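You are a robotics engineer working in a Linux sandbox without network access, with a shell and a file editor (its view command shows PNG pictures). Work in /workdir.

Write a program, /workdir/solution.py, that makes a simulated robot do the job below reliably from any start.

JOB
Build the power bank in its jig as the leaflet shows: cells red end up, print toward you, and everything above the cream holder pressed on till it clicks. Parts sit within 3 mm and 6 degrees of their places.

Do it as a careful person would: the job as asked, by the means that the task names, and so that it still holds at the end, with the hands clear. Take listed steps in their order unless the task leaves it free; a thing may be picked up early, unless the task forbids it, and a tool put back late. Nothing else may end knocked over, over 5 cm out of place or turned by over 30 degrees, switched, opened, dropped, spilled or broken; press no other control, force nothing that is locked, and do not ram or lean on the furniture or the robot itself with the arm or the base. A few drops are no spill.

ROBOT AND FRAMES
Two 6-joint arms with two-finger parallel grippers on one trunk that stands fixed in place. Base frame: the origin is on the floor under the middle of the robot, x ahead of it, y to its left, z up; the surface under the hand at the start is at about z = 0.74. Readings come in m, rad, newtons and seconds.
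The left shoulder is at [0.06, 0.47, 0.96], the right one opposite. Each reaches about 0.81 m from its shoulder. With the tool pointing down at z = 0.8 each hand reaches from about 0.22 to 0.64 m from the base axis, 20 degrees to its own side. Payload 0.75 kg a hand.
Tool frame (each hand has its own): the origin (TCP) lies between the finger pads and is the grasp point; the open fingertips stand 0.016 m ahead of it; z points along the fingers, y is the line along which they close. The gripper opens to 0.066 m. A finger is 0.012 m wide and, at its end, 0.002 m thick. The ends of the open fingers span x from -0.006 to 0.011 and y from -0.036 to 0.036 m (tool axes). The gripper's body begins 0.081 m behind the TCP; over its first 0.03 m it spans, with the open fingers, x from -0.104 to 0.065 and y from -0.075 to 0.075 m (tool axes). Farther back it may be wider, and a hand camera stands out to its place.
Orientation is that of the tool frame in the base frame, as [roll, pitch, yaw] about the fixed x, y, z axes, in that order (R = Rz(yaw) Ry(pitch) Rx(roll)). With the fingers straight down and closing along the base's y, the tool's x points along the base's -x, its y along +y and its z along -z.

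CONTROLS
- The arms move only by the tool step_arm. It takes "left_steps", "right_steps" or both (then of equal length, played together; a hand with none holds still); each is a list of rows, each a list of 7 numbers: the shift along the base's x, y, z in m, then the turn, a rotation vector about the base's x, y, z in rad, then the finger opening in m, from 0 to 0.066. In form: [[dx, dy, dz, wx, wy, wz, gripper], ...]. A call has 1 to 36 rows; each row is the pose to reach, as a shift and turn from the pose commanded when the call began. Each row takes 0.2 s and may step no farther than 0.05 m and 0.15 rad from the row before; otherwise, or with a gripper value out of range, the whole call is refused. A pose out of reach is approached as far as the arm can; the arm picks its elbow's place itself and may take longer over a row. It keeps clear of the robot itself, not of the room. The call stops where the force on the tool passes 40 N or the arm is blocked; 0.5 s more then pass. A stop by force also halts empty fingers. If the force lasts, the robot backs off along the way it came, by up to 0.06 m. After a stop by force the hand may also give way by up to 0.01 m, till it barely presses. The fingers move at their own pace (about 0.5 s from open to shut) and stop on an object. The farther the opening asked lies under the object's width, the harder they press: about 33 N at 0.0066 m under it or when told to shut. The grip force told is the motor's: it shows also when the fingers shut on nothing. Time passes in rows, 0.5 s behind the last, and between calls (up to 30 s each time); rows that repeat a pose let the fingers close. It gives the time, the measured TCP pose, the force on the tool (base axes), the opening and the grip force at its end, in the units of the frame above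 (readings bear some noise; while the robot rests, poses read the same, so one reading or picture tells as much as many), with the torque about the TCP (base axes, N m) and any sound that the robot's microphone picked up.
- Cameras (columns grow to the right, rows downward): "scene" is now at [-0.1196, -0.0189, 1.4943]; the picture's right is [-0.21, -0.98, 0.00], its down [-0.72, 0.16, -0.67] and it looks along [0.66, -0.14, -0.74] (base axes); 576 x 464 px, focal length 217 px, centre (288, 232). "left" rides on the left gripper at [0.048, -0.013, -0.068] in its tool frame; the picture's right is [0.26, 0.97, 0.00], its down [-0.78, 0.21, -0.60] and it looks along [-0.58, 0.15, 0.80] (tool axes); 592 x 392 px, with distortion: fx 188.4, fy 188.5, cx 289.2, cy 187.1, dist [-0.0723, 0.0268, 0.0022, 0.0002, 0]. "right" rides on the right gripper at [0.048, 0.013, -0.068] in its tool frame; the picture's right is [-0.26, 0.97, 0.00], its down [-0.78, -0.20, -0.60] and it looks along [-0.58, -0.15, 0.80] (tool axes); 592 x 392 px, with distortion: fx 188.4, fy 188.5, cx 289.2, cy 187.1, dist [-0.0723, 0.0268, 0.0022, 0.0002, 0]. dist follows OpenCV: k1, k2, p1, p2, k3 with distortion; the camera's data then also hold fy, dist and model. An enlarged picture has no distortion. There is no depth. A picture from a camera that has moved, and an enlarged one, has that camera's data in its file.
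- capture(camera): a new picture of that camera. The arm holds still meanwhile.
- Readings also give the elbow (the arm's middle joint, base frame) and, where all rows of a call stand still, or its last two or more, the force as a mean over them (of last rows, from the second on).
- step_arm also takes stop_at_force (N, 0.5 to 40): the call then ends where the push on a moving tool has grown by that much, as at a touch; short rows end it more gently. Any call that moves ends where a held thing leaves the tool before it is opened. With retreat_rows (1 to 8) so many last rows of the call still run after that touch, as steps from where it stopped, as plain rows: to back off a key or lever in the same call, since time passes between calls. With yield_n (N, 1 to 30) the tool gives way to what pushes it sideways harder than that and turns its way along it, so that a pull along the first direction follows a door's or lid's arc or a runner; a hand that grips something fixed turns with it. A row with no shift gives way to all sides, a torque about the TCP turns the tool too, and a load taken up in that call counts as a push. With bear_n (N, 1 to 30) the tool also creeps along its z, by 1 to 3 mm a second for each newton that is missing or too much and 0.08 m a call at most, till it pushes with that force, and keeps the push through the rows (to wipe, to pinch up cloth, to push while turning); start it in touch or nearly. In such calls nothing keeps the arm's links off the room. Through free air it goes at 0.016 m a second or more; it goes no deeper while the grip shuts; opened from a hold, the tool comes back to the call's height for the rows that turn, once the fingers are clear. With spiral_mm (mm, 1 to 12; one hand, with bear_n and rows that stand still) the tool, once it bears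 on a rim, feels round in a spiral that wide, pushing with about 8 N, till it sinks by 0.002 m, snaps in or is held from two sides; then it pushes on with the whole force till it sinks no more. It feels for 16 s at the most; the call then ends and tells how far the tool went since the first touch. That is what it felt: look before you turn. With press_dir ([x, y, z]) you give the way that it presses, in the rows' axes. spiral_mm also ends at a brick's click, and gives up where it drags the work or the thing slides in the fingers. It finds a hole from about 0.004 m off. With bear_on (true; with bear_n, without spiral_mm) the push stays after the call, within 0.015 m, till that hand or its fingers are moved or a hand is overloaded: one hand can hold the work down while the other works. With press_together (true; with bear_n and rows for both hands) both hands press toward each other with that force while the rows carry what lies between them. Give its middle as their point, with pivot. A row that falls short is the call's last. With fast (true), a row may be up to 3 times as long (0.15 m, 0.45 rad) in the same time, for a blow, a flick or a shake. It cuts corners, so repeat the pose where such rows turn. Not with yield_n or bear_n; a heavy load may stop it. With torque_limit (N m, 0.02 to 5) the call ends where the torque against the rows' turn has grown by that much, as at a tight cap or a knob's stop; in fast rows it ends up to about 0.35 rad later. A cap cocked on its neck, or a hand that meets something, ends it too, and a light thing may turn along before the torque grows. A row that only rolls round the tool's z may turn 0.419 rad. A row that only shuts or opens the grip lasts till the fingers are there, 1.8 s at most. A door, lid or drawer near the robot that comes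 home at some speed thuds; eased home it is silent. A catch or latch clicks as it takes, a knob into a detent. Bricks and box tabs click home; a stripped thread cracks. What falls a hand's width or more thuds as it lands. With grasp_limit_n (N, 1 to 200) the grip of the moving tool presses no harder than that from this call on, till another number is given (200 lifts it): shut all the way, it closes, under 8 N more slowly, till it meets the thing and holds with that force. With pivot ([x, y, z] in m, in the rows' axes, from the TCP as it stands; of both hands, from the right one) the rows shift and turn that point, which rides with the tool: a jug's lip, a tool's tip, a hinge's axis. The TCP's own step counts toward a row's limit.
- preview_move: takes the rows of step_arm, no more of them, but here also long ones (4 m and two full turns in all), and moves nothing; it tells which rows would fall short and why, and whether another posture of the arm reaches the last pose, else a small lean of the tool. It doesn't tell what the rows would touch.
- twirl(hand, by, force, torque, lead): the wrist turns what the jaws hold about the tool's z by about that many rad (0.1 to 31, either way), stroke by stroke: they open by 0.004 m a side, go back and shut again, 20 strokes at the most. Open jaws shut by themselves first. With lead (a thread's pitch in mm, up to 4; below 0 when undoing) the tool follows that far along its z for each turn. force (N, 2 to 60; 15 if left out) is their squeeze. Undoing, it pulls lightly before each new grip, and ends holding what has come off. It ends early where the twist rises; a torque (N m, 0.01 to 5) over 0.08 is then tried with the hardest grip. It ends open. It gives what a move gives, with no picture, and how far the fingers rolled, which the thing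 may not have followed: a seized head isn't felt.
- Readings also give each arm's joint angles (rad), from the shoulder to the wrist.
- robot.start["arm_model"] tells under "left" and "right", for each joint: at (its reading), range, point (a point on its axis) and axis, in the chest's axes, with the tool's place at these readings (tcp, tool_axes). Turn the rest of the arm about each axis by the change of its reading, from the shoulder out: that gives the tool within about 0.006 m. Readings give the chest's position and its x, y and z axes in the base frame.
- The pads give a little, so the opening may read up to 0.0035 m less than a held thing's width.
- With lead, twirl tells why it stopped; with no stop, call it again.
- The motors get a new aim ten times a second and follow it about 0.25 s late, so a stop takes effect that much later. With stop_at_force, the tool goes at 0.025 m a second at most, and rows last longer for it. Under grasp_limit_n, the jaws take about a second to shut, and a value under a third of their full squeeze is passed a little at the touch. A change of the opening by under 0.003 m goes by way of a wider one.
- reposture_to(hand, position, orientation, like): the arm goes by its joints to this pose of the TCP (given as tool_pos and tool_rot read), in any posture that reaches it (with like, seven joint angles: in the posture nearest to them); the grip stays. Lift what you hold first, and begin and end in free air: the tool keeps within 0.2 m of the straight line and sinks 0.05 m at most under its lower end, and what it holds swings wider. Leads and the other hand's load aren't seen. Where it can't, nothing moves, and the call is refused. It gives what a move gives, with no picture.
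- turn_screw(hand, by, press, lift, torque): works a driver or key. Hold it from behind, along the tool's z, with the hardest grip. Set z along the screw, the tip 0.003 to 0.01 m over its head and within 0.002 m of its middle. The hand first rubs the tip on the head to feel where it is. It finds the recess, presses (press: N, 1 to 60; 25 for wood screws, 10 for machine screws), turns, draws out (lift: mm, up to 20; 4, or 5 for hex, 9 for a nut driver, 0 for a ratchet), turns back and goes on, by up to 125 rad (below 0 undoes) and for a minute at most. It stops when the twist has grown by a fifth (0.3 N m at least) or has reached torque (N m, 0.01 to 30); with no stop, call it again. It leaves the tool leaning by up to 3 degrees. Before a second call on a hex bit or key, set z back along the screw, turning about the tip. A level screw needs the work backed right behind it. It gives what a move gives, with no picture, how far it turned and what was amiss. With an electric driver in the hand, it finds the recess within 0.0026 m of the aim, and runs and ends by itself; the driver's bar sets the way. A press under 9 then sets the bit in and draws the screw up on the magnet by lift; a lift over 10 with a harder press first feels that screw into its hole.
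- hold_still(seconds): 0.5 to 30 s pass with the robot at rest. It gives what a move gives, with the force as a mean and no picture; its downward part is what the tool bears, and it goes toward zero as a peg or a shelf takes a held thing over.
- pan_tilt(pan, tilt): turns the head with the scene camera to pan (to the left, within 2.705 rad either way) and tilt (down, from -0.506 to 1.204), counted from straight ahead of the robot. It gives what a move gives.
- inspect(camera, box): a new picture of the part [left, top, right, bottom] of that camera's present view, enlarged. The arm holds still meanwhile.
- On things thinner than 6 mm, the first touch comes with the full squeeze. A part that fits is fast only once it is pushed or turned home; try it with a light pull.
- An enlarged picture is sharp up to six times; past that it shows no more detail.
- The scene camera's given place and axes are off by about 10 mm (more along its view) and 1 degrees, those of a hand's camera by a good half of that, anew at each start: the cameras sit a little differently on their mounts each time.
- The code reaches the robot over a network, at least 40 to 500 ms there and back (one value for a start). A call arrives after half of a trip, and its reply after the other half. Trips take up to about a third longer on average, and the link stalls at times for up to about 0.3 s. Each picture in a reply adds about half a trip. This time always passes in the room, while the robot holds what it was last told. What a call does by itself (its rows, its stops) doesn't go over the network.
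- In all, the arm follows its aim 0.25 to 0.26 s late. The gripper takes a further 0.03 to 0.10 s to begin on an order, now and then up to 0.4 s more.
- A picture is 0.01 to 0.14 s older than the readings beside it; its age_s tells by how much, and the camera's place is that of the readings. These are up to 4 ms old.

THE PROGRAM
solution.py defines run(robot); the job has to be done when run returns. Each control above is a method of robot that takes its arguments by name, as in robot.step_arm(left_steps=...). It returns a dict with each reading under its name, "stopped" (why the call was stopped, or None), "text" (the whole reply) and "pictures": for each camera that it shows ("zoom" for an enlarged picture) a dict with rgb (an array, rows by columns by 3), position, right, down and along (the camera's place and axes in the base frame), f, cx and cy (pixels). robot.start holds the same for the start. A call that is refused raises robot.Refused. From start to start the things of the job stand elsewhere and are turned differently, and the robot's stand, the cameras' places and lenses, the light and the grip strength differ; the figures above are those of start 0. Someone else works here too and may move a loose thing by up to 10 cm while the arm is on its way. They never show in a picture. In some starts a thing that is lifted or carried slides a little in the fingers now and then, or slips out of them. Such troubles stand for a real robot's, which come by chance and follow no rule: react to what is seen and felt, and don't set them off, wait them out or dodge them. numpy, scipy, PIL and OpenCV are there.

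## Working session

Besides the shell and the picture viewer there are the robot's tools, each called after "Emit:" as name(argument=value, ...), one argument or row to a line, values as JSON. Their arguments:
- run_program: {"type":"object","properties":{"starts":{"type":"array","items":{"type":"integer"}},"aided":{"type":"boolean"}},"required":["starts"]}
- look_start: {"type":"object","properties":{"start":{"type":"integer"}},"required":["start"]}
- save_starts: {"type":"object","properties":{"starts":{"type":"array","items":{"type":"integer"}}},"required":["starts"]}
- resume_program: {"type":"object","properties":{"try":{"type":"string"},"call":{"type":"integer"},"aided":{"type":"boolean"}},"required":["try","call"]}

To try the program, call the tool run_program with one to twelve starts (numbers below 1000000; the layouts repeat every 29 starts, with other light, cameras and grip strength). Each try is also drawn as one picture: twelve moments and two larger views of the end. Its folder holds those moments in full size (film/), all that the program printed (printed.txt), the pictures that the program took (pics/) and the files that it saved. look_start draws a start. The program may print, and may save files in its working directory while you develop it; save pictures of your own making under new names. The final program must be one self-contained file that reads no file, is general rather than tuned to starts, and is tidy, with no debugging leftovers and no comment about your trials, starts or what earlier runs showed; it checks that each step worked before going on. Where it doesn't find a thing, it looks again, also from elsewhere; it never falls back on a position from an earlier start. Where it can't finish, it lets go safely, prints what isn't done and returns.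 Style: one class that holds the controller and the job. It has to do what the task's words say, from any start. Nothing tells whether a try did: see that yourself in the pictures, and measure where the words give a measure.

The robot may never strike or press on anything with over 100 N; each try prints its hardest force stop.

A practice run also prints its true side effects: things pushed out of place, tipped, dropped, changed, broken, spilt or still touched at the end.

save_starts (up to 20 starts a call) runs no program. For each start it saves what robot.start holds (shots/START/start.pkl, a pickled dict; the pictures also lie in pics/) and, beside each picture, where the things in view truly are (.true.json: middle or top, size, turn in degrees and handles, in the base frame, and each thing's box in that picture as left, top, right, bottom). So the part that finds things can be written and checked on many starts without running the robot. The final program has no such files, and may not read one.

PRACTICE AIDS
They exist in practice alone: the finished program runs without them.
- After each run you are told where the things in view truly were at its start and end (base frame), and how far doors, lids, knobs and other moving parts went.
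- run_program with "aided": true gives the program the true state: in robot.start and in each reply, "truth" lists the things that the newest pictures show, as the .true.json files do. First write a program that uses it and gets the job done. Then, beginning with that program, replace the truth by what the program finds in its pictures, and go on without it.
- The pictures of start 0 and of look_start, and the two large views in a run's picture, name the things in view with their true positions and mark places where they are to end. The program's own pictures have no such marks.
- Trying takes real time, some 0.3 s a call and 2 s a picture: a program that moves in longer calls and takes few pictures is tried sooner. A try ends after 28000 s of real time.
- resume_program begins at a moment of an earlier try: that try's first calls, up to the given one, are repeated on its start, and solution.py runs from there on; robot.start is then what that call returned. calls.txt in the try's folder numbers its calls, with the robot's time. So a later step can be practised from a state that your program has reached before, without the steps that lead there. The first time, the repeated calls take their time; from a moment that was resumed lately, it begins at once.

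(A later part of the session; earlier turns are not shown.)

```bash
cd /workdir/src; cat h_handle.py
```

```text
    # ------------------------------------------------------------ handling parts

    def come_to(self, arm, *tools):
        """Travels to the first of some tool poses, in the posture that serves best for all of them."""
        joints = self.postures(arm, tools[0])
        costs = self.reach_costs(arm, *tools) + 0.1 * np.nan_to_num(np.abs(joints - arm.joints).sum(1))
        if not np.isfinite(costs.min()):
            raise Snag("out of the %s arm's reach" % arm.name)
        self.travel(arm, joints[costs.argmin()])

    def clear_above(self, arm, tool, joints, least=0.0):
        """The lowest pose straight over a tool pose at which the hand and its load are clear of all things."""
        tools = shifted(tool, np.outer(np.arange(least, 0.125, 0.005), Z))
        joints = self.posture_near(arm, tools, joints)
        reached = np.minimum.accumulate(leeway(joints)) > 0.05
        return tools[np.where(reached, np.minimum(self.arm_gaps(arm, np.nan_to_num(joints), self.obstacles()), 0.018), -1).argmax()]

    def come_over(self, arm, *tools):
        """Like come_to, but the last stretch between other things leads straight down."""
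        above = self.clear_above(arm, tools[0], self.postures(arm, tools[0])[self.reach_costs(arm, *tools).argmin()])
        self.come_to(arm, above, *tools)
        if above[2, 3] > tools[0][2, 3]:
            self.glide(arm, tools[0], 6 * MM)

    def rise(self, arm, least):
        self.withdraw(arm, self.clear_above(arm, self.tool(arm), arm.joints, least))
        if self.arm_gaps(arm, arm.joints[None], self.obstacles())[0] < 8 * MM:
            self.dip(arm, -0.03)

    def find_in_hand(self, arm, swing=np.zeros(3)):
        """Measures how the held thing sits between the fingers, which may have failed to swing it round."""
        thing, tool = arm.held, self.tool(arm)
        cover = turned(spread([1.5 * MM, 0.4 * MM, 1.5 * MM], [0.05, 0.06, 0.03]), tool[:3, :3]) + spread(0.01 * np.linalg.norm(swing), 0)
        cover[3:, 3:] += 0.5 * np.outer(swing, swing)
        pic = self.look_at(arm, thing)
        found = track(thing.part.shape, thing.pose, pic, about(cover, thing.pose, carry(tool, PAD)), ASTRAY)
        self.trace("in hand", found, thing.pose, tool)  #D
        if found.match > 0.4:
            self.put(thing, found.pose)
            self.face(thing, pic)

    def grasp(self, arm, thing, pick, doubt):
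        """Comes up to a thing, takes aim by the hand's camera and closes the fingers on it."""
        body, back = thing.part.shape, pose(at=-RUN_IN * Z)
        grasp, width, opening = pick.aim, pick.width, pick.opening
        self.grip(arm, opening)
        self.come_to(arm, thing.pose @ grasp @ back, thing.pose @ grasp, shifted(thing.pose @ grasp, LIFT * Z))
        anchor, cover = thing.pose, about(doubt, thing.pose, carry(thing.pose, thing.part.middle))
        pic = self.look_at(arm, thing)
        found = track(body, anchor, pic, cover, SLID)
        self.trace("far", found, anchor)  #D
        if found.match < 0.5 or sunk(thing.part, found.pose) > 6 * MM:
            self.face(thing, pic)
            raise Snag("the %s is not where it was" % thing.part.name)
        self.put(thing, found.pose)
        near = pose(at=-0.016 * Z)
        self.glide(arm, thing.pose @ grasp @ near)
        found = locate(body, thing.pose, self.look_at(arm, thing), found.cover + spread(0.3 * MM, 0.005))
        self.trace("near", found, thing.pose)  #D
        self.put(thing, found.pose)
        self.settle(arm, thing.pose @ grasp @ near, 1.8 * MM, tries=2)
        self.glide(arm, thing.pose @ grasp, 4 * MM)
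        self.settle(arm, thing.pose @ grasp, 1.4 * MM)
        self.trace("at", None, thing.pose @ grasp, self.tool(arm))  #D
        if not np.allclose(pick.aim, pick.grasp):
            for step in np.arange(opening, width + 2.5 * MM, -NOTCH)[1:]:
                self.grip(arm, step)
        self.grip(arm, 0)
        print("   opening %.1f for %.1f" % (arm.opening / MM, width / MM))  #D
        if not width - max(4.5 * MM, 0.1 * width) < arm.opening < max(width + 2.5 * MM, opening - 2 * SPARES[2]):
            self.relax(arm)
            self.let_go(arm, opening)
            raise Snag("the fingers missed the %s" % thing.part.name)
        tool, aimed = self.tool(arm), thing.pose @ grasp
        centred = shifted(aimed @ inverse(pick.grasp), tool[:3, 1] * (tool[:3, 1] @ (tool[:3, 3] - aimed[:3, 3])))
        arm.held, arm.grasp, arm.grip_width = thing, inverse(centred) @ tool, width

    def let_go(self, arm, opening, away=RUN_IN):
        """Opens the fingers and draws them back."""
        tool, arm.held = self.tool(arm), None
        self.grip(arm, opening)
        self.glide(arm, tool @ pose(at=-away * Z))

    def pick_up(self, thing, pick):
        arm = pick.arm
        self.park(self.other(arm))
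        self.fumbles.append(thing.pose @ pick.aim)
        self.grasp(arm, thing, pick, spread(2.5 * MM, 0.04))
        if self.overhang(thing.part, thing.pose) > 0:
            self.glide(arm, shifted(self.tool(arm), self.overhang(thing.part, thing.pose) * Y + 3 * MM * Z), 4 * MM)
        self.rise(arm, LIFT)
        self.fumbles.clear()
        self.find_in_hand(arm, thing.pose[:3, :3] @ offset(pick.aim, pick.grasp)[3:])

    def set_down(self, arm, goal):
        thing, tool = arm.held, goal @ arm.grasp
        self.come_to(arm, shifted(tool, 0.025 * Z), tool)
        self.glide(arm, shifted(tool, 5 * MM * Z))
        self.settle(arm, shifted(tool, 5 * MM * Z), 2.5 * MM, tries=2)
        self.glide(arm, shifted(tool, -3 * MM * Z), 2 * MM, learn=False)
        self.trace("down", None, goal, thing.pose)  #D
        at = shifted(goal, (thing.pose[:3, 3] - goal[:3, 3]) * [1, 1, 0])
        self.let_go(arm, arm.grip_width + 2 * SPARES[2])
        thing.pose = at

    def rest(self, arm, aside=False):
        """Sets the held thing down in the safest way that there is."""
        part, solids = arm.held.part, self.obstacles()
        tilted = (pose(turn(15 * DEG * np.array([X, -X, Y, -Y])))[:, None] @ part.rests).reshape(-1, 4, 4)
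        for attitudes in (part.rests, part.attitudes, tilted):
            for spot in (self.free_spot(part, each) for each in ((arm, None) if aside else (None, arm))):
                goals, costs = self.rest_costs(arm, self.resting_places(part, spot, attitudes), solids)
                if np.isfinite(costs.min()):
                    return self.set_down(arm, goals[costs.argmin()])
        raise Snag("there is no place to set down the %s" % part.name)

    def shove(self, thing, stroke):
        """Moves a thing along with the shut fingertips."""
        arm, self.fumbles = stroke.arm, []
        self.park(self.other(arm))
        self.grip(arm, 0)
        self.come_over(arm, shifted(stroke.path[0], 0.025 * Z), stroke.path[0], stroke.path[-1])
        found = locate(thing.part.shape, thing.pose, self.look_at(arm, thing), spread(2.5 * MM, 0.03))
        path = shifted(stroke.path, (carry(found.pose, thing.part.middle) - carry(thing.pose, thing.part.middle)) * [1, 1, 0])
        self.trace("shove", found, thing.pose)  #D
        self.glide(arm, shifted(path[0], 3 * MM * Z), 4 * MM)
        self.settle(arm, shifted(path[0], 3 * MM * Z), 1.5 * MM)
        thing.pose, joints = stroke.end, [arm.joints]
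        for tool in shifted(path, -stroke.sink * Z):
            joints.extend(self.straight(arm, joints[-1], tool, 4 * MM))
        self.follow(arm, joints[:max(np.logical_and.accumulate(leeway(np.array(joints)) > 0).sum(), 1)], learn=False)
        self.trace("shoved", None, path[-1], self.tool(arm))  #D
        self.relax(arm)
        self.rise(arm, LIFT)

    def make_way(self, thing, chart, cost):
        """Sets aside a loose thing that makes another one hard to take or to seat; tells whether there was one."""
        ends = np.array([thing.pose[:3, 3], np.zeros(3)])
        reaches = [(np.linalg.norm(each.pose[:3, 3] - ends, axis=1).min() - 2 * each.part.size.max(), each) for each in self.loose() if each is not thing]
        for _, blocker in sorted((pair for pair in reaches if pair[0] < 0.04), key=lambda pair: pair[0])[:4]:
            self.forget(blocker)
            eased = self.best_start(thing, chart.anew()).cost
            self.things.append(blocker)
            if eased < cost - 10:
                pick = self.best_pick(blocker, self.chart_aside(blocker).values)
                print("  blocker", blocker.part.name, "%.1f -> %.1f, %.1f" % (cost, eased, pick.cost))  #D
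                if pick.cost < cost - eased:
                    self.pick_up(blocker, pick)
                    self.rest(pick.arm, aside=True)
                    return True
        return False

    def take(self, thing, chart):
        """Picks up a thing as its chart suggests, after making way for that; tells the hand and the chart."""
        for moves_left in range(3, -1, -1):
            start = self.best_start(thing, chart)
            print("  chart", chart.values.min(1).round(1))  #D
            print("  start", round(start.cost, 1), *([] if start.cost > 1e9 else [start.arm.name, carry(start.grasp, PAD) * 1e3, start.width] if hasattr(start, "grasp") else ["SHOVE", start.arm.name, carry(start.path[[0, -1]], PAD).ravel() * 1e3, start.sink]))  #D
            if not (moves_left and start.cost > AWKWARD and self.make_way(thing, chart, start.cost)):
                break
            chart = chart.anew()
        if not np.isfinite(start.cost):
            raise Snag("there is no way to take the %s" % thing.part.name)
        if not hasattr(start, "grasp"):
            self.shove(thing, start)
            raise Snag("the %s was hard to take and has been shoved aside" % thing.part.name)
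        self.pick_up(thing, start)
        return start.arm, chart

    def hand_over(self, giver, pick):
        thing, taker = giver.held, self.other(giver)
        tool = pick.goal @ giver.grasp
        self.come_to(giver, tool, tool @ pose(at=-RUN_IN * Z))
        self.relax(giver)
        self.find_in_hand(giver)
        self.grasp(taker, thing, pick, spread(2.5 * MM, 0.03))
        giver.held = None
        self.let_go(giver, giver.grip_width + 2 * SPARES[1], 0.06)
        self.find_in_hand(taker)
        self.park(giver)

    def fetch(self, thing, seat):
        """Gets a thing into a hand in such a way that it can be seated; tells the hand and the pose to aim for."""
        chart = self.chart(thing, seat)
        for _ in range(6):
            arm = next((arm for arm in self.arms if arm.held), None)
            if arm is None:
                arm, chart = self.take(thing, chart)
            move = self.best_move(arm, chart)
            print("  move", arm.name, move.action, round(move.cost, 1))  #D
            if move.action == "seat":
                return arm, move.goal
            if move.action == "rest":
                self.set_down(arm, move.goal)
            else:
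                self.hand_over(arm, move)
        raise Snag("the %s does not get into a fit grasp" % thing.part.name)

    # ------------------------------------------------------------ seating parts

    def stack(self, but=None):
        return joined((BASE, EYE), *[(thing.part.shape, thing.pose) for thing in self.things if thing.seated and thing is not but])

    def on_stack(self, thing):
        """Whether a thing lies on what is in the jig."""
        return all(thing is not arm.held for arm in self.arms) and over_jig(thing.part, thing.pose)

    def watch(self, arm, target):
        """Sets a free hand's camera to look at a place on the jig from the side."""
        solids = self.obstacles(arm=arm)
        joints = np.vstack([self.vantages(arm, target, distance, (55 * DEG, 75 * DEG)) for distance in (0.17, 0.21, 0.26)])
        eyes = (self.tool(arm, joints) @ arm.eye)[:, :3, 3]
        upright = (self.tool(arm, joints) @ arm.eye)[:, 2, 1]
        costs = 20 * np.linalg.norm(eyes - target, axis=1) + 0.15 * np.abs(joints - arm.joints).sum(1) + upright + 2 * unit(eyes - target)[:, 0] * -arm.signs[0]
        joints = joints[np.argsort(costs)[:80]]
        free = self.arm_gaps(arm, joints, solids) > 0.014
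        if free.any():
            self.travel(arm, joints[free.argmax()])
            self.relax(arm)

    def register(self, arm, thing, seat):
        """A picture of a thing at its seat, by which the arm's frame is also set right against the stack."""
        frame = np.vstack([carry(seat, thing.part.points), seat[:3, 3] + 0.035 * np.array([X, -X, Y, -Y])])
        pic = self.look_at(arm, thing, frame)
        hiders, pic.blockers = pic.blockers, placed(*pic.hands, (thing.part.shape, thing.pose)).planes
        cover = about(spread(1.2 * MM, 0.005), EYE, seat[:3, 3])
        found = track(self.stack(thing), EYE, pic, cover, (2 * MM, 0.04))
        self.trace("stack " + arm.name, found, EYE, None, seat[:3, 3])  #D
        if found.match > 0.4 and found.seen > (25 if found.match > 0.6 else 40):
            arm.base, pic.pose, cover = inverse(found.pose) @ arm.base, inverse(found.pose) @ pic.pose, found.cover
            if arm.held:
                thing.pose = inverse(found.pose) @ thing.pose
        pic.blockers, pic.cover = hiders, cover + about(spread(0.1 * MM, 0.001), EYE, seat[:3, 3])
        return pic

    def measure(self, arms, thing, seat, cover, *doubts):
        """Measures a thing against the stack with the hands' cameras; tells how well the best picture matches."""
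        best = 0
        for arm in arms:
            pic = self.register(arm, thing, seat)
            found = track(thing.part.shape, thing.pose, pic, cover, *doubts)
            self.trace("  thing", found, thing.pose)  #D
            best = max(best, found.match)
            if found.match > 0.45:
                self.put(thing, found.pose)
                self.face(thing, pic)
                cover = found.cover
        return best

    @staticmethod
    def bearings(arm):
        """The level directions outward from an arm to the jig, and across."""
        outward = unit(-arm.base[:3, 3] * [1, 1, 0])
        return np.array([outward, np.cross(Z, outward)])

    def tool_over(self, arm, goal, height, aside=(0, 0), sloping=1.0):
        """The tool's pose that has the held thing so high over its goal, and aside along the arm's bearings."""
        return nudged(goal, np.r_[aside @ self.bearings(arm) + height * Z, sloping * self.slope(arm, arm.held.part)]) @ arm.grasp

    def foot(self, arm, goal):
        """How far aside of its goal and how high over it the held thing is."""
        step = arm.held.pose[:3, 3] - goal[:3, 3]
        return self.bearings(arm) @ step, step[2]

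    def clicked(self, thing):
        return thing.part.clicks and not self.owed

    def slide(self, arm, goal, entry, floor, aside, depth):
        """Lands the held thing short of an opening, far corner first, and slides it outward till it drops in by some depth.

        Tells whether it went in, and the places that it swept."""
        thing, part = arm.held, arm.held.part
        ready = self.tool_over(arm, goal, entry + 5 * MM, aside - [part.short, 0])
        self.glide(arm, ready, 4 * MM)
        for _ in range(3):
            miss = self.settle(arm, ready, [0.8 * MM, 0.8 * MM, 3 * MM], inverse(arm.grasp)[:3, 3], 3, part.size.max())
            if miss < 2.5:
                break
        before = self.foot(arm, goal)
        tools = [self.tool_over(arm, goal, entry - down * MM, [aside[0] - short * part.short, before[0][1]], sloping) for down, short, sloping in STROKE]
        self.follow(arm, self.posture_near(arm, np.array(tools), arm.joints), learn=False)
        at, height = self.foot(arm, goal)
        print("   peck", self.robot.n, (aside * 1e3).round(1), round(miss, 1), (np.r_[before] * 1e3).round(1), (np.r_[at, height] * 1e3).round(1), (offset(goal, thing.pose)[3:] * 1e3).round(), self.robot.last[arm.name + "_force"])  #D
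        if floor < height < entry - np.clip(0.3 * (entry - floor), depth, 5 * MM) and not self.clicked(thing):
            self.glide(arm, self.tool_over(arm, goal, floor or -1.5 * MM, at / 2, 0), 2.5 * MM, learn=False)
            height = self.foot(arm, goal)[1]
            print("   sunk", (np.r_[self.foot(arm, goal)] * 1e3).round(1), (offset(goal, arm.held.pose)[3:] * 1e3).round(), self.robot.last[arm.name + "_force"])  #D
        if self.clicked(thing) or height < min(max(floor + 4 * MM, entry - 7 * MM), max(entry - depth, floor)):
            return True, None
        self.withdraw(arm, self.tool_over(arm, goal, entry + 9 * MM, at), 5 * MM, learn=False)
        return False, np.linspace(before[0], at, 7)

    def jab(self, arm, goal, entry, floor, aside):
        """Lands the held thing right on a tight opening and bears down on it; tells the same as slide."""
        thing, foot = arm.held, inverse(arm.grasp)[:3, 3]
        self.alight(arm, self.tool_over(arm, goal, entry, aside), foot, 3.7 * MM, 0.45 * MM, thing.part.size.max())
        if self.foot(arm, goal)[1] < entry + 4.5 * MM:
            self.bear_down(arm, foot, thing.part.force, lambda _: self.clicked(thing) or self.foot(arm, goal)[1] < floor)
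        print("   jab", self.robot.n, (np.r_[self.foot(arm, goal)] * 1e3).round(1), (offset(goal, thing.pose)[3:] * 1e3).round())  #D
        if not self.clicked(thing):
            self.measure((arm, self.other(arm)), thing, goal, spread([0.5 * MM, 0.5 * MM, 2 * MM], 0.05), SLID)
        at, height = self.foot(arm, goal)
        if self.clicked(thing) or height < 3.3 * MM and np.linalg.norm(at) < 3 * MM:
            return True, None
        self.withdraw(arm, self.tool_over(arm, goal, max(entry + 9 * MM, height + 5 * MM), at), 3 * MM, learn=False)
        return False, at[None]

    def enter(self, arm, goal, entry, floor):
        """Leads the held thing past a rim and down to a height, trying the likeliest places first."""
        thing, part, popped = arm.held, arm.held.part, self.popped
        spots = np.mgrid[-4:4.1:0.25, -3:3.1:0.25].reshape(2, -1).T * MM
        chances = 1 / (1 + np.square(spots / MM).sum(1)) ** 2
        viewers = [arm]
        for attempt in range(6 if part in (PLUG, BUTTON) else 12):
            if attempt == (0 if part in (PLUG, LID) else 3):
                self.watch(self.other(arm), goal[:3, 3] + (entry + 0.01) * Z)
                viewers.append(self.other(arm))
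            if part is PLUG or attempt in (0, 1, 3, 6, 9):
                self.measure(viewers, thing, goal, about(spread(0.8 * MM, 0.015), thing.pose, carry(self.tool(arm), PAD)), SLID)
            if apart(part, thing.pose, goal) > np.pi / 2:
                raise Snag("the %s is held the wrong way round" % part.name)
            aim = arm, goal, entry, floor, spots[chances.argmax()]
            entered, tried = self.jab(*aim) if part is PLUG else self.slide(*aim, max(2.5 - 0.25 * attempt, 1.5) * MM)
            if entered:
                return
            if self.popped > popped:
                raise Snag("something came loose under the %s" % part.name)
            chances *= 1 - 0.7 * np.exp(-np.square((spots - tried[:, None]) / (0.8 * MM)).sum(2).min(0))
        if part is BUTTON:
            self.put(thing, thing.pose @ part.twin)
        raise Snag("the %s does not enter its seat" % part.name)

    def insert(self, arm, goal):
        """Leads the held thing into its seat as far as there is room for the fingers, and lets it go."""
        thing, part, opening = arm.held, arm.held.part, arm.grip_width + 2 * SPARES[0]
        heights = np.linspace(*part.release, 9)
        gaps = hand_gaps(np.array([self.tool_over(arm, goal, height, sloping=0) for height in heights]), opening, self.obstacles())
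        lowest = heights[np.argmax(gaps > min(0.5 * MM, gaps.max() - 0.1 * MM))]
        print("   lowest", lowest, (gaps * 1e3).round(1))  #D
        self.come_over(arm, self.tool_over(arm, goal, part.entries[0] + HOVER), self.tool_over(arm, goal, part.release.mean(), sloping=0))
        try:
            for entry, floor in zip(part.entries, [*part.entries[1:] + HOVER, lowest]):
                self.enter(arm, goal, entry, floor)
        except Snag:
            if not self.clicked(thing):
                raise
        self.let_go(arm, arm.opening + NOTCH if gaps.max() < MM else opening, 0.03)

    def press(self, arm, thing, point, boldness):
        """Presses on a point of a thing with the shut fingertips till no click is owed, unless the point is covered."""
        part, point = thing.part, carry(thing.pose, point)
        tilt, way, roll = np.mgrid[25:66:8, -40:41:10, 0:360:90].reshape(3, -1) * DEG
        tools, tips = fingertip_poses(point, way + np.arctan2(*(point - arm.base[:3, 3])[1::-1]), tilt, roll)
        costs = self.reach_costs(arm, shifted(tools, 0.015 * Z), shifted(tools, -4 * MM * Z)).min(-1) + 0.3 * (1 - np.cos(roll))
        costs += gap_cost(hand_gaps(shifted(tools, 4 * MM * Z), 0, self.obstacles(arm=arm))) + 2 * np.abs(tilt - part.slant)
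        costs += self.random.uniform(0, 2 * (boldness - 1), len(costs))
        if np.isfinite(costs.min()):
            tool, tip = tools[costs.argmin()], tips[costs.argmin()]
            self.rise(arm, 0.015)
            self.grip(arm, 0)
            self.come_to(arm, shifted(tool, 0.015 * Z), tool)
            self.register(arm, thing, thing.pose)
            print("   press", part.name, (point * 1e3).round(), "tilt %.0f roll %.0f" % (tilt[costs.argmin()] / DEG, roll[costs.argmin()] / DEG))  #D
            self.alight(arm, tool, tip, 5.5 * MM, 0.8 * MM)
            self.bear_down(arm, tip, boldness * bearable(part, point), lambda share: share > part.firm and not self.owed, 1 if part is BUTTON else 6)
            self.dip(arm, -0.02)

    @staticmethod
    def seat_near(thing, seat):
        """The seat, turned as the thing is."""
        like = seat @ thing.part.turns
        return like[np.linalg.norm(offset(like, thing.pose)[:, 3:], axis=1).argmin()]

    def lies_in(self, thing, seat):
        step = offset(self.seat_near(thing, seat), thing.pose)
        return np.linalg.norm(step[:2]) < 2.5 * MM and -3 * MM < step[2] < thing.part.deepest and np.linalg.norm(step[3:5]) < 10 * DEG and abs(step[5]) < 20 * DEG

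    def inspect_seat(self, arm, thing, seat):
        """Makes sure that a thing that was let go lies in its seat, and tells how high over it."""
        part, seat, clicked = thing.part, self.seat_near(thing, seat), self.clicked(thing)
        likely, fits = shifted(seat, np.clip(thing.pose[2, 3] - seat[2, 3], 0, 0.006) / 2 * Z * (not clicked)), []
        for viewer in (arm, self.other(arm)):
            thing.pose = likely
            if viewer is not arm:
                self.watch(viewer, carry(seat, part.middle))
            match = self.measure((viewer,), thing, seat, spread([0.7 * MM, 0.7 * MM, 3 * MM], 0.03), *[SLID] * (not clicked))
            print("   seated %.2f" % match, (offset(seat, thing.pose) * 1e3).round(1))  #D
            if apart(part, thing.pose, seat) > np.pi / 2:
                raise Snag("the %s sits the wrong way round" % part.name)
            if clicked or match > 0.45 and self.lies_in(thing, seat):
                return thing.pose[2, 3] - seat[2, 3]
            fits.append((match, thing.pose))
        thing.pose = max(fits, key=lambda each: each[0])[1]
        raise Snag("the %s is not in its seat" % part.name)
```

```bash
cd /workdir/src; cat j_job.py k_run.py build.py; cat c_zcolour.py
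```

```text
    # ------------------------------------------------------------ the job

    def secure(self, arm, thing, seat):
        """Makes sure that a thing lies in its seat, and presses it home."""
        part, height = thing.part, self.inspect_seat(arm, thing, seat)
        for boldness in BOLDNESS:
            for point in part.presses:
                if not self.clicked(thing) and (height > PROUD or part.clicks and not self.popped):
                    self.press(arm, thing, point, boldness)
                    height = self.inspect_seat(arm, thing, seat)
        if not self.clicked(thing) and (height > PROUD + 0.5 * MM or part.clicks and not self.popped and self.mishaps < 3):
            raise Snag("the %s does not go home" % part.name)
        thing.pose, thing.seated = self.seat_near(thing, seat), True
        self.built.append(thing)

    def covered(self):
        return any(thing.part is LID for thing in self.built)

    def exposed(self):
        """The parts that have to click and can be got at, the latest first."""
        return [thing for thing in self.built[::-1] if thing.part.clicks and (thing.part in (LID, BUTTON, PLUG) or not self.covered())]

    def mend(self, rounds):
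        """Presses on the seated parts, in rounds of some boldness, till those that came loose have clicked again."""
        self.due = sum(thing.part.clicks for thing in self.built)
        for boldness in rounds:
            for thing in sorted(self.exposed(), key=lambda thing: (thing.part is PLUG) * (abs(thing.pose[0, 3]) - 1)):
                for point in thing.part.presses:
                    if self.owed and (thing.part is not BUTTON or boldness > 1 and not self.to_do()):
                        with suppress(Snag):
                            self.press(self.nearer, thing, point, boldness)

    def audit(self):
        """While a click is missing, looks whether one of the latest parts has been knocked off its seat."""
        for thing in self.exposed()[:3]:
            if self.owed:
                seat = thing.pose
                self.park(self.other(self.nearer))
                self.watch(self.nearer, carry(seat, thing.part.middle))
                thing.seated, self.built = False, [each for each in self.built if each is not thing]
                self.inspect_seat(self.nearer, thing, seat)
                if thing.part is PLUG and apart(PLUG, thing.pose, seat) > 6 * DEG:
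                    raise Snag("a plug has been knocked askew")
                thing.pose, thing.seated = seat, True
                self.built = sorted(self.built + [thing], key=lambda each: PARTS.index(each.part))

    def cost_alone(self, thing, *fitted):
        """What it would cost to move a thing away if it were the only loose one, and these parts were in the jig."""
        things = self.things
        self.things = [thing] + [Record(part=part, pose=part.seats[0], seated=True) for part in fitted]
        cost = self.best_start(thing, self.chart_aside(thing)).cost
        self.things = things
        return cost

    def clear_jig(self, scene):
        """While the stack is low, fetches away the loose things that could hardly be got at behind it later."""
        for thing in self.loose():
            x, y, _ = carry(thing.pose, thing.part.middle)
            if not thing.weighed and abs(x) < 0.17 and y > -0.04 and not self.on_stack(thing):
                later = self.cost_alone(thing, SHELL, LID)
                if later > AWKWARD and later > self.cost_alone(thing) + 15:
                    self.examine(thing, scene)
                    print("  clear", thing.part.name, (thing.pose[:3, 3] * 1e3).round(), "%.1f" % later)  #D
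                    self.rest(self.take(thing, self.chart_aside(thing))[0], aside=True)
                thing.weighed = True

    def choose(self, part, seat):
        """The loose part that is best to take next, looked at from near by; first any that went astray on the stack."""
        scene = self.survey(part)
        if len(self.built) < 4 and self.mishaps < 4:
            self.clear_jig(scene)
        things = [thing for thing in self.loose(part) if self.on_stack(thing)] or self.loose(part)
        if not things:
            raise Snag("no %s is to be seen" % part.name)
        if len(things) > 1:
            chart = self.chart(things[0], seat)
            things.sort(key=lambda thing: self.best_pick(thing, chart.values).cost + self.random.uniform(0, 3 * self.mishaps))
        if not self.clicked(things[0]):
            self.examine(things[0], scene)
        return things[0]

    def mount(self, part, seat):
        """Finds a part, brings it to its seat and makes it fast there."""
        self.popped, self.due = self.owed, self.due + part.clicks
        thing = self.choose(part, seat)
        if self.clicked(thing) and apart(part, thing.pose, seat) < np.pi / 2 or self.lies_in(thing, seat) and self.mishaps % 2 != part.clicks:
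            arm = self.nearer
            self.park(self.other(arm))
            self.watch(arm, carry(seat, part.middle))
        else:
            arm, goal = self.fetch(thing, seat)
            self.insert(arm, goal)
        try:
            self.secure(arm, thing, seat)
        except Snag:
            if part is BUTTON and not self.clicked(thing) and thing.pose[2, 3] - seat[2, 3] > 4.2 * MM:
                thing.pose = thing.pose @ part.twin
            raise

    def free_hands(self):
        """Sets down what a hand still holds, and takes both hands out of the way."""
        for arm in sorted(self.arms, key=lambda arm: arm.held is not None):
            for _ in range(3):
                try:
                    self.rise(arm, 0.02)
                    if arm.held:
                        self.rest(arm)
                    self.park(arm)
                    break
                except self.setbacks as snag:
                    print("Snag: %s." % snag)

    def to_do(self):
        """The empty seats and their parts in the leaflet's order.

        The cells go in toward the nearer arm and the plugs away from it, so that a plug has one neighbour at most."""
        def turn_of(part, seat):
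            return {"cell": -1, "plug": 1}.get(part.name, 0) * np.linalg.norm(seat[:3, 3] - self.nearer.home[:3, 3])

        return [(part, seat) for part in PARTS for seat in sorted(part.seats, key=lambda seat: turn_of(part, seat))
                if not any(np.allclose(thing.pose[:3, 3], seat[:3, 3]) for thing in self.built)]

    def try_step(self):
        """Makes fast what came loose, then mounts the next part; tells whether that went without a snag."""
        try:
            self.mend(BOLDNESS[:1])
            self.audit()
            if not self.mishaps and not (self.covered() and self.to_do()):
                self.mend(BOLDNESS[1:])
            if self.to_do():
                self.mount(*self.to_do()[0])
            elif self.owed:
                raise Snag("a click is missing")
            return True
        except self.setbacks as snag:
            print("Snag: %s." % snag)
            if not isinstance(snag, Snag): tell(traceback.format_exc()[-600:])  #D
            self.free_hands()
            return False
        finally:
            for arm in self.arms:
                arm.base = arm.home

    def assemble(self):
        """Mounts part after part, till all are in and fast or there have been too many snags."""
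        snags = 0
        while self.mishaps < (TRIES if self.to_do() else 3 * bool(self.owed)) and snags < MOST_SNAGS:
            if self.try_step():
                self.mishaps = 0
                for arm in self.arms:
                    arm.declined = arm.declined[:0]
            else:
                self.mishaps, snags = self.mishaps + 1, snags + 1
        self.mend((1.5, 1))

    def build(self):
        """Does the whole job, leaves the hands clear and prints how it stands."""
        try:
            self.prepare()
            self.assemble()
        except self.setbacks as snag:
            print("Giving up: %s." % snag)
        self.free_hands()
        if self.to_do():
            print("Not done: no %s in place." % ", ".join(part.name for part, _ in self.to_do()))
        if self.owed:
            print("Not done: %d of the parts in place did not click." % self.owed)
        if not self.to_do() and not self.owed:
            print("The power bank is built.")
def run(robot):
    PowerBankBuilder(robot).build()
import sys,glob,re
def source(extra=()):
    out=''
    for f in sorted(glob.glob('/workdir/src/[a-z]_*.py'))+list(extra):
        t=open(f).read().rstrip('\n')+'\n'
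        out+=('' if not out else '\n' if t.startswith('    ') else '\n\n')+t
    return out
if __name__=='__main__':
    text=source(sys.argv[1:])
    if len(sys.argv)==1: text=''.join(l for l in text.splitlines(True) if not l.rstrip().endswith('#D'))
    open('/workdir/solution.py','w').write(text)
# ---------------------------------------------------------------- colours

def likeness(rgb):
    """How likely each paint is to look like these white-balanced colours."""
    logs = np.log(rgb + 8)[..., None, :]
    tint, light = logs[..., ::2] - logs[..., 1:2], logs.mean(-1)
    pale, full, width, dark, bright = PAINTS[:, :2], PAINTS[:, 2:4], *PAINTS[:, 4:].T
    length = np.linalg.norm(full - pale, axis=1)
    along = np.clip(((tint - pale) * (full - pale)).sum(-1) / length ** 2, 0, 1)
    off = np.square(tint - pale - along[..., None] * (full - pale)).sum(-1) / width ** 2 + np.square((light - np.clip(light, dark, bright)) / 0.1)
    return (1 + off / 8) ** -5 / (2.5 * width * (length + 2.5 * width) * (bright - dark + 0.25))


def expect(pic, body, m, anything=False):
    """Marks the colours that a known shape gives to the picture."""
    extra = {each.colour for each in body.patches} - {None}
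    for piece, corners in zip(body.solids, carry(m, body.corners)):
        depth = (corners - pic.pose[:3, 3]) @ pic.pose[:3, 2] - 0.01
        front, behind = corners[depth > 0], corners[depth <= 0]
        if len(front):
            share = depth[depth > 0, None] / (depth[depth > 0, None] - depth[depth <= 0])
            cuts = front[:, None] + share[..., None] * (behind - front[:, None])
            pixels = project(pic, np.vstack([front, cuts.reshape(-1, 3)]))[0]
            names = COLOURS if anything else {piece.colour} | extra
            names = set(names).union(*[MAY_LOOK.get(name, ()) for name in names])
            hull = cv2.convexHull(pixels.astype(np.int32))
            mask = cv2.polylines(cv2.fillConvexPoly(np.zeros_like(pic.expected), hull, 1), [hull], True, 1, 5)
            pic.expected |= mask * np.uint16(sum(1 << COLOURS.index(name) for name in names))


def evidence(pic, pixels, like=None):
    """For each paint, from 1 where a pixel shows it unexpectedly to below 0 where it shows the bare mat or table."""
    like = likeness(lookup(pic.smooth, pixels) * pic.gain) if like is None else like
    col, row = np.moveaxis(np.clip(pixels.round().astype(int), 0, pic.size - 1), -1, 0)
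    known = (pic.expected[row, col][..., None] >> np.arange(len(COLOURS), dtype=np.uint16)) & 1
    share = like * np.where(known, WONT, RARITY)
    share /= share.sum(-1, keepdims=True) + 0.15
    return (np.minimum((share * (1 - known)) @ KINSHIP, 1) - 0.6 * share[..., :2].sum(-1, keepdims=True)) * in_view(pic, pixels, 0)[..., None]


def showing(part, m, pic, blocked=True):
    """The pixels and colours of the part's surface in a picture, and the share of its usual size that each stands for."""
    skin, eye = part.skin, carry(inverse(m), pic.pose[:3, 3])
    facing = (unit(eye - skin.points) * skin.normals).sum(1)
    index = np.flatnonzero(facing > 0.1)
    index = index[~hidden(skin.points[index] + 0.2 * MM * skin.normals[index], eye, part.shape.inner)]
    if blocked:
        index = index[~hidden(carry(m, skin.points[index]), pic.pose[:3, 3], pic.blockers)]
    return project(pic, carry(m, skin.points[index]))[0], skin.colours[index], facing[index] * 4 / len(skin.points)


def agreement(part, m, pic):
    """How well the picture's colours bear out the part at this pose (about 1 at best), and how much of it is in view."""
    pixels, colours, shares = showing(part, m, pic)
    if not len(shares):
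        return 0.0, 0.0
    return float(evidence(pic, pixels)[np.arange(len(shares)), colours] @ shares), float(in_view(pic, pixels) @ shares)


def halo(part, m, pic):
    """The share of the picture just outside the part's outline that shows some bright thing not accounted for."""
    pixels, depth = project(pic, carry(m, part.points))
    hull = cv2.convexHull(pixels.astype(np.float32))[:, 0]
    ends = np.vstack([hull, hull[:1]])
    lengths = np.r_[0, np.cumsum(np.linalg.norm(np.diff(ends, axis=0), axis=1))]
    rim = np.transpose([np.interp(np.arange(60) / 60 * lengths[-1], lengths, column) for column in ends.T])
    outward = unit((np.roll(rim, -1, 0) - np.roll(rim, 1, 0))[:, ::-1] * [1, -1])
    return float(np.maximum(evidence(pic, rim + outward * (2 + 1.5 * MM * pic.f / depth.mean()))[:, BRIGHT].max(1), 0).mean())


def ground(points):
    """The height of the mat or the table under each point."""
    mat = MAT.corners[0, :, :2]
    return TABLE * ((points[..., :2] < mat.min(0)) | (points[..., :2] > mat.max(0))).any(-1)


def sunk(part, m):
    """How far a part at this pose would reach into the mat or the table."""
    points = carry(m, part.points)
    return (ground(points) - points[:, 2]).max()


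def over_jig(part, m):
    return (np.abs(carry(m, part.middle)[:2]) < BASE.size[:2] / 2 + 5 * MM).all()


def laid(part, attitudes, pic, pixels, deck):
    """The part lying in these attitudes with its middle at these pixels, on a deck of some height or else on the ground."""
    points = carry(attitudes, part.points) - carry(attitudes, part.middle)[:, None]
    middles = ray_to_level(pic, pixels, (deck or TABLE / 2) - points[..., 2].min(1))
    for _ in range(2):
        middles = ray_to_level(pic, pixels, ((deck or ground(middles[:, None] + points)) - points[..., 2]).max(1))
    return shifted(attitudes, middles - carry(attitudes, part.middle))


def apart(part, a, b):
    """The least angle between two poses of a part, given that it looks alike after its turns."""
    return np.arccos(np.clip((((a @ part.turns)[..., :3, :3] * b[..., None, :3, :3]).sum((-1, -2)).max(-1) - 1) / 2, -1, 1))


def blob(grid, colour, size, tried):
    """The strongest patch of a colour and size in a picture's grid, away from the places already tried."""
    pic = grid.pic
    sharp = pic.f / np.median(project(pic, grid.spots[::20, ::20])[1])
    shown = np.maximum(evidence(pic, grid.pixels, grid.like)[..., COLOURS.index(colour)], 0) * grid.near
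    blur = cv2.GaussianBlur(shown, (0, 0), 0.1 * size * sharp, borderType=cv2.BORDER_CONSTANT)
    for spot in tried:
        blur[np.linalg.norm(grid.spots - spot, axis=2) < 0.5 * size + 0.01] = 0
    at = np.unravel_index(blur.argmax(), blur.shape)
    return blur[at], pic, grid.pixels[at], grid.spots[at]


def guesses(part, pic, pixel, deck):
    """Poses of the part, all unlike, that fit the colours about a pixel best."""
    poses, most = laid(part, part.attitudes, pic, pixel, deck), 6 if pic.name == "scene" else 12
    step = part.size.max() / 24 * pic.f / project(pic, poses[0, :3, 3])[1]
    fine = np.moveaxis(np.mgrid[-62:62, -62:62][::-1], 0, -1) / 2 + 0.25
    maps = evidence(pic, pixel + step * fine).reshape(62, 2, 62, 2, -1).mean((1, 3))
    shifts = np.mgrid[-10:11, -10:11].reshape(2, -1).T
    scores, best = np.zeros(len(poses)), np.zeros((len(poses), 2))
    for i, m in enumerate(poses):
        pixels, colours, shares = showing(part, m, pic, False)
        col, row = np.clip(((pixels - pixel) / step + 31).astype(int), 10, 51).T
        table = shares @ maps.take(((row * 62 + col) * len(COLOURS) + colours)[:, None] + shifts @ [1, 62] * len(COLOURS))
        scores[i], best[i] = table.max(), shifts[table.argmax()]
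    poses, kept = laid(part, part.attitudes, pic, pixel + step * best, deck), []
    for i in np.argsort(-scores):
        if len(kept) < most and scores[i] > max(0.5 * scores.max(), 0.1) and (apart(part, poses[i], poses[kept]) > 20 * DEG).all():
            kept.append(i)
    return poses[kept]


def judge(part, m, pics, cover):
    """Fits a rough pose to some pictures in turn, and scores it by their edges and colours."""
    scores, weights = [0], [0.02]
    cover = about(cover, m, carry(m, part.middle))
    for pic in pics:
        found = locate(part.shape, m, pic, cover, 500)
        colour, seen = agreement(part, found.seems, pic)
        if seen > 0.15 and found.seen:
            weights.append(min(seen, 0.6) * (1 if pic.name == "scene" else 2))
            scores.append(found.match + colour / max(seen, 0.6) ** 0.5 - halo(part, found.seems, pic))
            if found.match > 0.4:
                m, cover = found.pose, found.cover + spread(0.3 * MM, 0.01)
                sight = pic.pose[:3, 3] - carry(m, part.middle)
                m = shifted(m, sight / sight[2] * max(sunk(part, m) - MM, 0))
    score = np.average(scores, weights=weights) - 0.3 * (part.name == "board" and m[2, 2] < 0)
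    return Record(part=part, pose=m, cover=cover, score=score, seen=sum(weights), votes=0, seated=False, weighed=False)


def identify(part, pics, pixel):
    """The part's best pose at a pixel of the first picture."""
    cover = spread([0.04 * part.size.max() + MM] * 2 + [3 * MM], [0.08, 0.08, 0.1])
    heights = np.arange(0.12, 0.02, -MM)
    decks = heights[distances(ray_to_level(pics[0], pixel, heights), pics[0].stack) < 0]
    options = [judge(part, m, pics, cover) for deck in (None, *decks[:1]) for m in guesses(part, pics[0], pixel, deck) if not deck or over_jig(part, m)]
    best = max(options, key=lambda option: option.score, default=Record(part=part, score=-np.inf))
    if options and len(part.turns) == 1:
        options.append(judge(part, best.pose @ HALF_TURN, pics, spread(MM, 0.03)))
    return max(options, key=lambda option: option.score, default=best)


def face_colours(pic, m, points, normals, least=0.6):
    """The colours at points of something at pose m, if the picture shows enough of them well."""
    points, eye = carry(m, points), pic.pose[:3, 3]
    pixels = project(pic, points)[0]
    seen = in_view(pic, pixels) & ((unit(eye - points) @ m[:3, :3] * normals).sum(1) > 0.3) & ~hidden(points, eye, pic.blockers)
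    return lookup(pic.smooth, pixels[seen]) + 8 if seen.mean() > least else None


def marked(part, m, pic):
    """1 if the cell's red end, the board's ports, the display's stripe or the shell's print show where pose m has them.

    -1 if they plainly do not, and 0 if the picture does not tell."""
    if part is BOARD:
        matches = [locate(part.shape, each, pic, spread(3 * MM, 0.04)).match for each in (m, m @ HALF_TURN)]
        return np.sign(matches[0] - matches[1]) if max(matches) > 0.6 and np.ptp(matches) > 0.15 else 0
    if part is CELL:
        colours = face_colours(pic, m, *RED_END, 0.12)
        return 0 if colours is None else np.sign(np.percentile(np.log(colours[:, 0] / colours[:, 1]), 85) - 0.25)
    if part is DISPLAY:
        both = [face_colours(pic, each, STRIPE, Z) for each in (m, m @ HALF_TURN)]
        blues = [np.median(np.log(colours[:, 2] / colours[:, 0])) for colours in both if colours is not None]
        return np.sign(blues[0] - blues[1]) if len(blues) == 2 and np.ptp(blues) > 0.25 else 0
    colours = face_colours(pic, m, PRINT, -Y) if part is SHELL else None
    if colours is None:
        return 0
    light = np.log(colours.mean(1))
    return np.sign(np.percentile(np.abs(light[3:] - light[:-3]), 85) - 0.1)
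```

```bash
cd /workdir/dev; cat /tmp/a4.py; grep -n "TRIES\|MOST_SNAGS" ../src/e_parts.py ../src/f_job.py ../src/g_plan.py | head; grep -n "doubt \|examined plug\|examined display" ../runs/047_start415/log.txt | head -40; grep -h "doubt plug\|doubt display" ../runs/047_start4{06,07,08,09,13,16,17,18,19,24,33}/log.txt | awk '{print $(NF-1), $NF}' | sort | tr '\n' ';'
```

```text
import sys; sys.path.insert(0,'/workdir/dev')
from vw import *
run='047_start415'
L,V=load(run)
print([(e['n'],round(e['left_gripper_width']*1e3,1)) for e in L if 688<=e['n']<=704 and 'left_gripper_width' in e])
print([(t['name'],t['centre']) for e in L for t in e.get('truth',[]) if 'plug' in t['name']][:3])
p,job=full_view(run,V,784)
sc=[full_view(run,V,n)[0] for n in (780,781,782)]
print([(t.part.name,(t.pose[:3,3]*1e3).round()) for t in job.things if not t.seated])
mid=np.array([42,-331.5,2])*MM
views=[job.explain(each) for each in [p]+sc if in_view(each,project(each,mid)[0],10)][:2]
ims=[]
for kind in (DISPLAY,PLUG):
    px=project(views[0],mid)[0]
    cover = spread([0.04 * kind.size.max() + MM] * 2 + [3 * MM], [0.08, 0.08, 0.1])
    opts=[judge(kind,m,views,cover) for m in guesses(kind,views[0],px,None)]
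    opts.sort(key=lambda o:-o.score)
    print(kind.name,[round(o.score,2) for o in opts])
    for o in opts[:2]:
        for v in views:
            f=locate(kind.shape,o.pose,v,spread(.3*MM,.01),500); print('   ',v.name,round(f.match,2),np.round(agreement(kind,f.seems,v),2),round(halo(kind,f.seems,v),2),'tilt',round(np.arccos(o.pose[2,2])/DEG))
        ims.append(draw(views[0],(kind.shape,o.pose),scale=3)[420:900,660:1140])
cv2.imwrite('/workdir/pics/a.png',np.hstack(ims))
../src/e_parts.py:78:TRIES, MOST_SNAGS = 10, 40
35:   doubt plug 1.55 [-135. -110.   -1.] plug 1.56
36:   doubt shell 1.22 [180. -70.  -1.] shell 1.13
37:   doubt plug 1.21 [ 385. -177.   -1.] plug 1.42
38:   doubt cell 1.17 [ -99. -339.   -9.] cell 1.16
39:   doubt board 1.03 [ -80. -268.   -9.] board 1.16
40:   doubt holder 1.00 [-382.   70.   -0.] holder 1.34
41:   doubt plug 0.79 [ 347. -297.   -9.] plug 1.21
42:   doubt plug 0.58 [-347.   59.    6.] plug 0.20
43:   doubt plug 0.57 [-343.   50.    9.] plug 0.18
51:   doubt display 1.46 [-172.   83.    0.] display 1.64
399:   examined display 1.66 [ 0.3  1.4 -0.7 -1.4 -3.6 -2.6] tilt 1
472:   doubt plug 1.06 [  45. -332.   -8.] plug 1.30
473:   doubt display 0.63 [-109. -421.   -8.] display -0.11
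481:   doubt display 0.61 [ 337. -420.   -8.] display -0.05
496:   doubt display 0.88 [-288. -453.   -5.] display 0.71
497:   doubt display 0.73 [-231. -451.   -8.] display 0.70
498:   doubt display 0.72 [-162. -456.   -8.] display 0.69
499:   doubt display 0.71 [-252. -452.   -8.] display 0.70
500:   doubt display 0.66 [-135. -452.   -8.] display 0.72
501:   doubt display 0.60 [-103. -451.   -8.] display 0.63
502:   doubt display 0.56 [-120. -457.   -8.] display 0.71
574:   doubt display 0.60 [ 402. -417.   -3.] display -0.13
582:   doubt display 0.60 [ 401. -416.   -3.] display -0.15
590:   doubt display 0.78 [ 208. -170.    4.] display 0.45
599:   doubt display 0.68 [ 153. -447.   -8.] display 0.54
600:   doubt display 0.65 [ 176. -444.   -8.] display 0.54
601:   doubt display 0.62 [ 269. -435.   -5.] display -0.33
602:   doubt display 0.55 [ 241. -443.   -8.] display -0.37
613:   doubt display 0.74 [ 474. -454.   -8.] display 0.72
614:   doubt display 0.68 [ 376. -455.   -8.] display 0.60
615:   doubt display 0.67 [ 347. -455.   -8.] display 0.70
616:   doubt display 0.65 [ 396. -458.   -8.] display 0.59
617:   doubt display 0.62 [ 417. -457.   -8.] display 0.58
618:   doubt display 0.57 [ 441. -458.   -8.] display 0.67
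619:   doubt display 0.54 [ 461. -457.   -8.] display 0.54
660:   doubt plug 0.65 [34. 34.  7.] plug 0.70
665:   doubt plug 0.60 [72. -2. 12.] plug 0.62
678:   doubt display 0.79 [ 309. -452.   -8.] display 0.61
679:   doubt display 0.76 [ 210. -453.   -8.] display 0.62
680:   doubt display 0.71 [ 245. -456.   -8.] display 0.58
display -0.30;display -0.36;display -0.43;display 0.26;display 0.36;display 0.38;display 0.39;display 0.48;display 0.52;display 1.35;display 1.45;display 1.47;display 1.59;display 1.59;display 1.61;display 1.61;display 1.62;display 1.63;display 1.63;display 1.63;display 1.66;display 1.66;plug 0.37;plug 0.42;plug 0.42;plug 0.45;plug 0.47;plug 0.49;plug 0.49;plug 0.49;plug 0.49;plug 0.49;plug 0.50;plug 0.50;plug 0.52;plug 0.52;plug 0.57;plug 0.60;plug 0.61;plug 0.63;plug 0.69;plug 0.71;plug 0.80;plug 0.81;plug 0.83;plug 1.07;plug 1.13;plug 1.28;plug 1.30;plug 1.31;plug 1.31;plug 1.33;plug 1.39;plug 1.40;plug 1.40;plug 1.41;plug 1.42;plug 1.42;plug 1.43;plug 1.43;plug 1.44;plug 1.45;plug 1.45;plug 1.45;plug 1.46;plug 1.46;plug 1.48;plug 1.48;plug 1.50;plug 1.50;plug 1.53;plug 1.53;plug 1.54;plug 1.55;plug 1.55;plug 1.57;plug 1.58;plug 1.62;plug 1.63;plug 1.64;plug 1.65;plug 1.67;plug 1.70;plug 1.70;
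```

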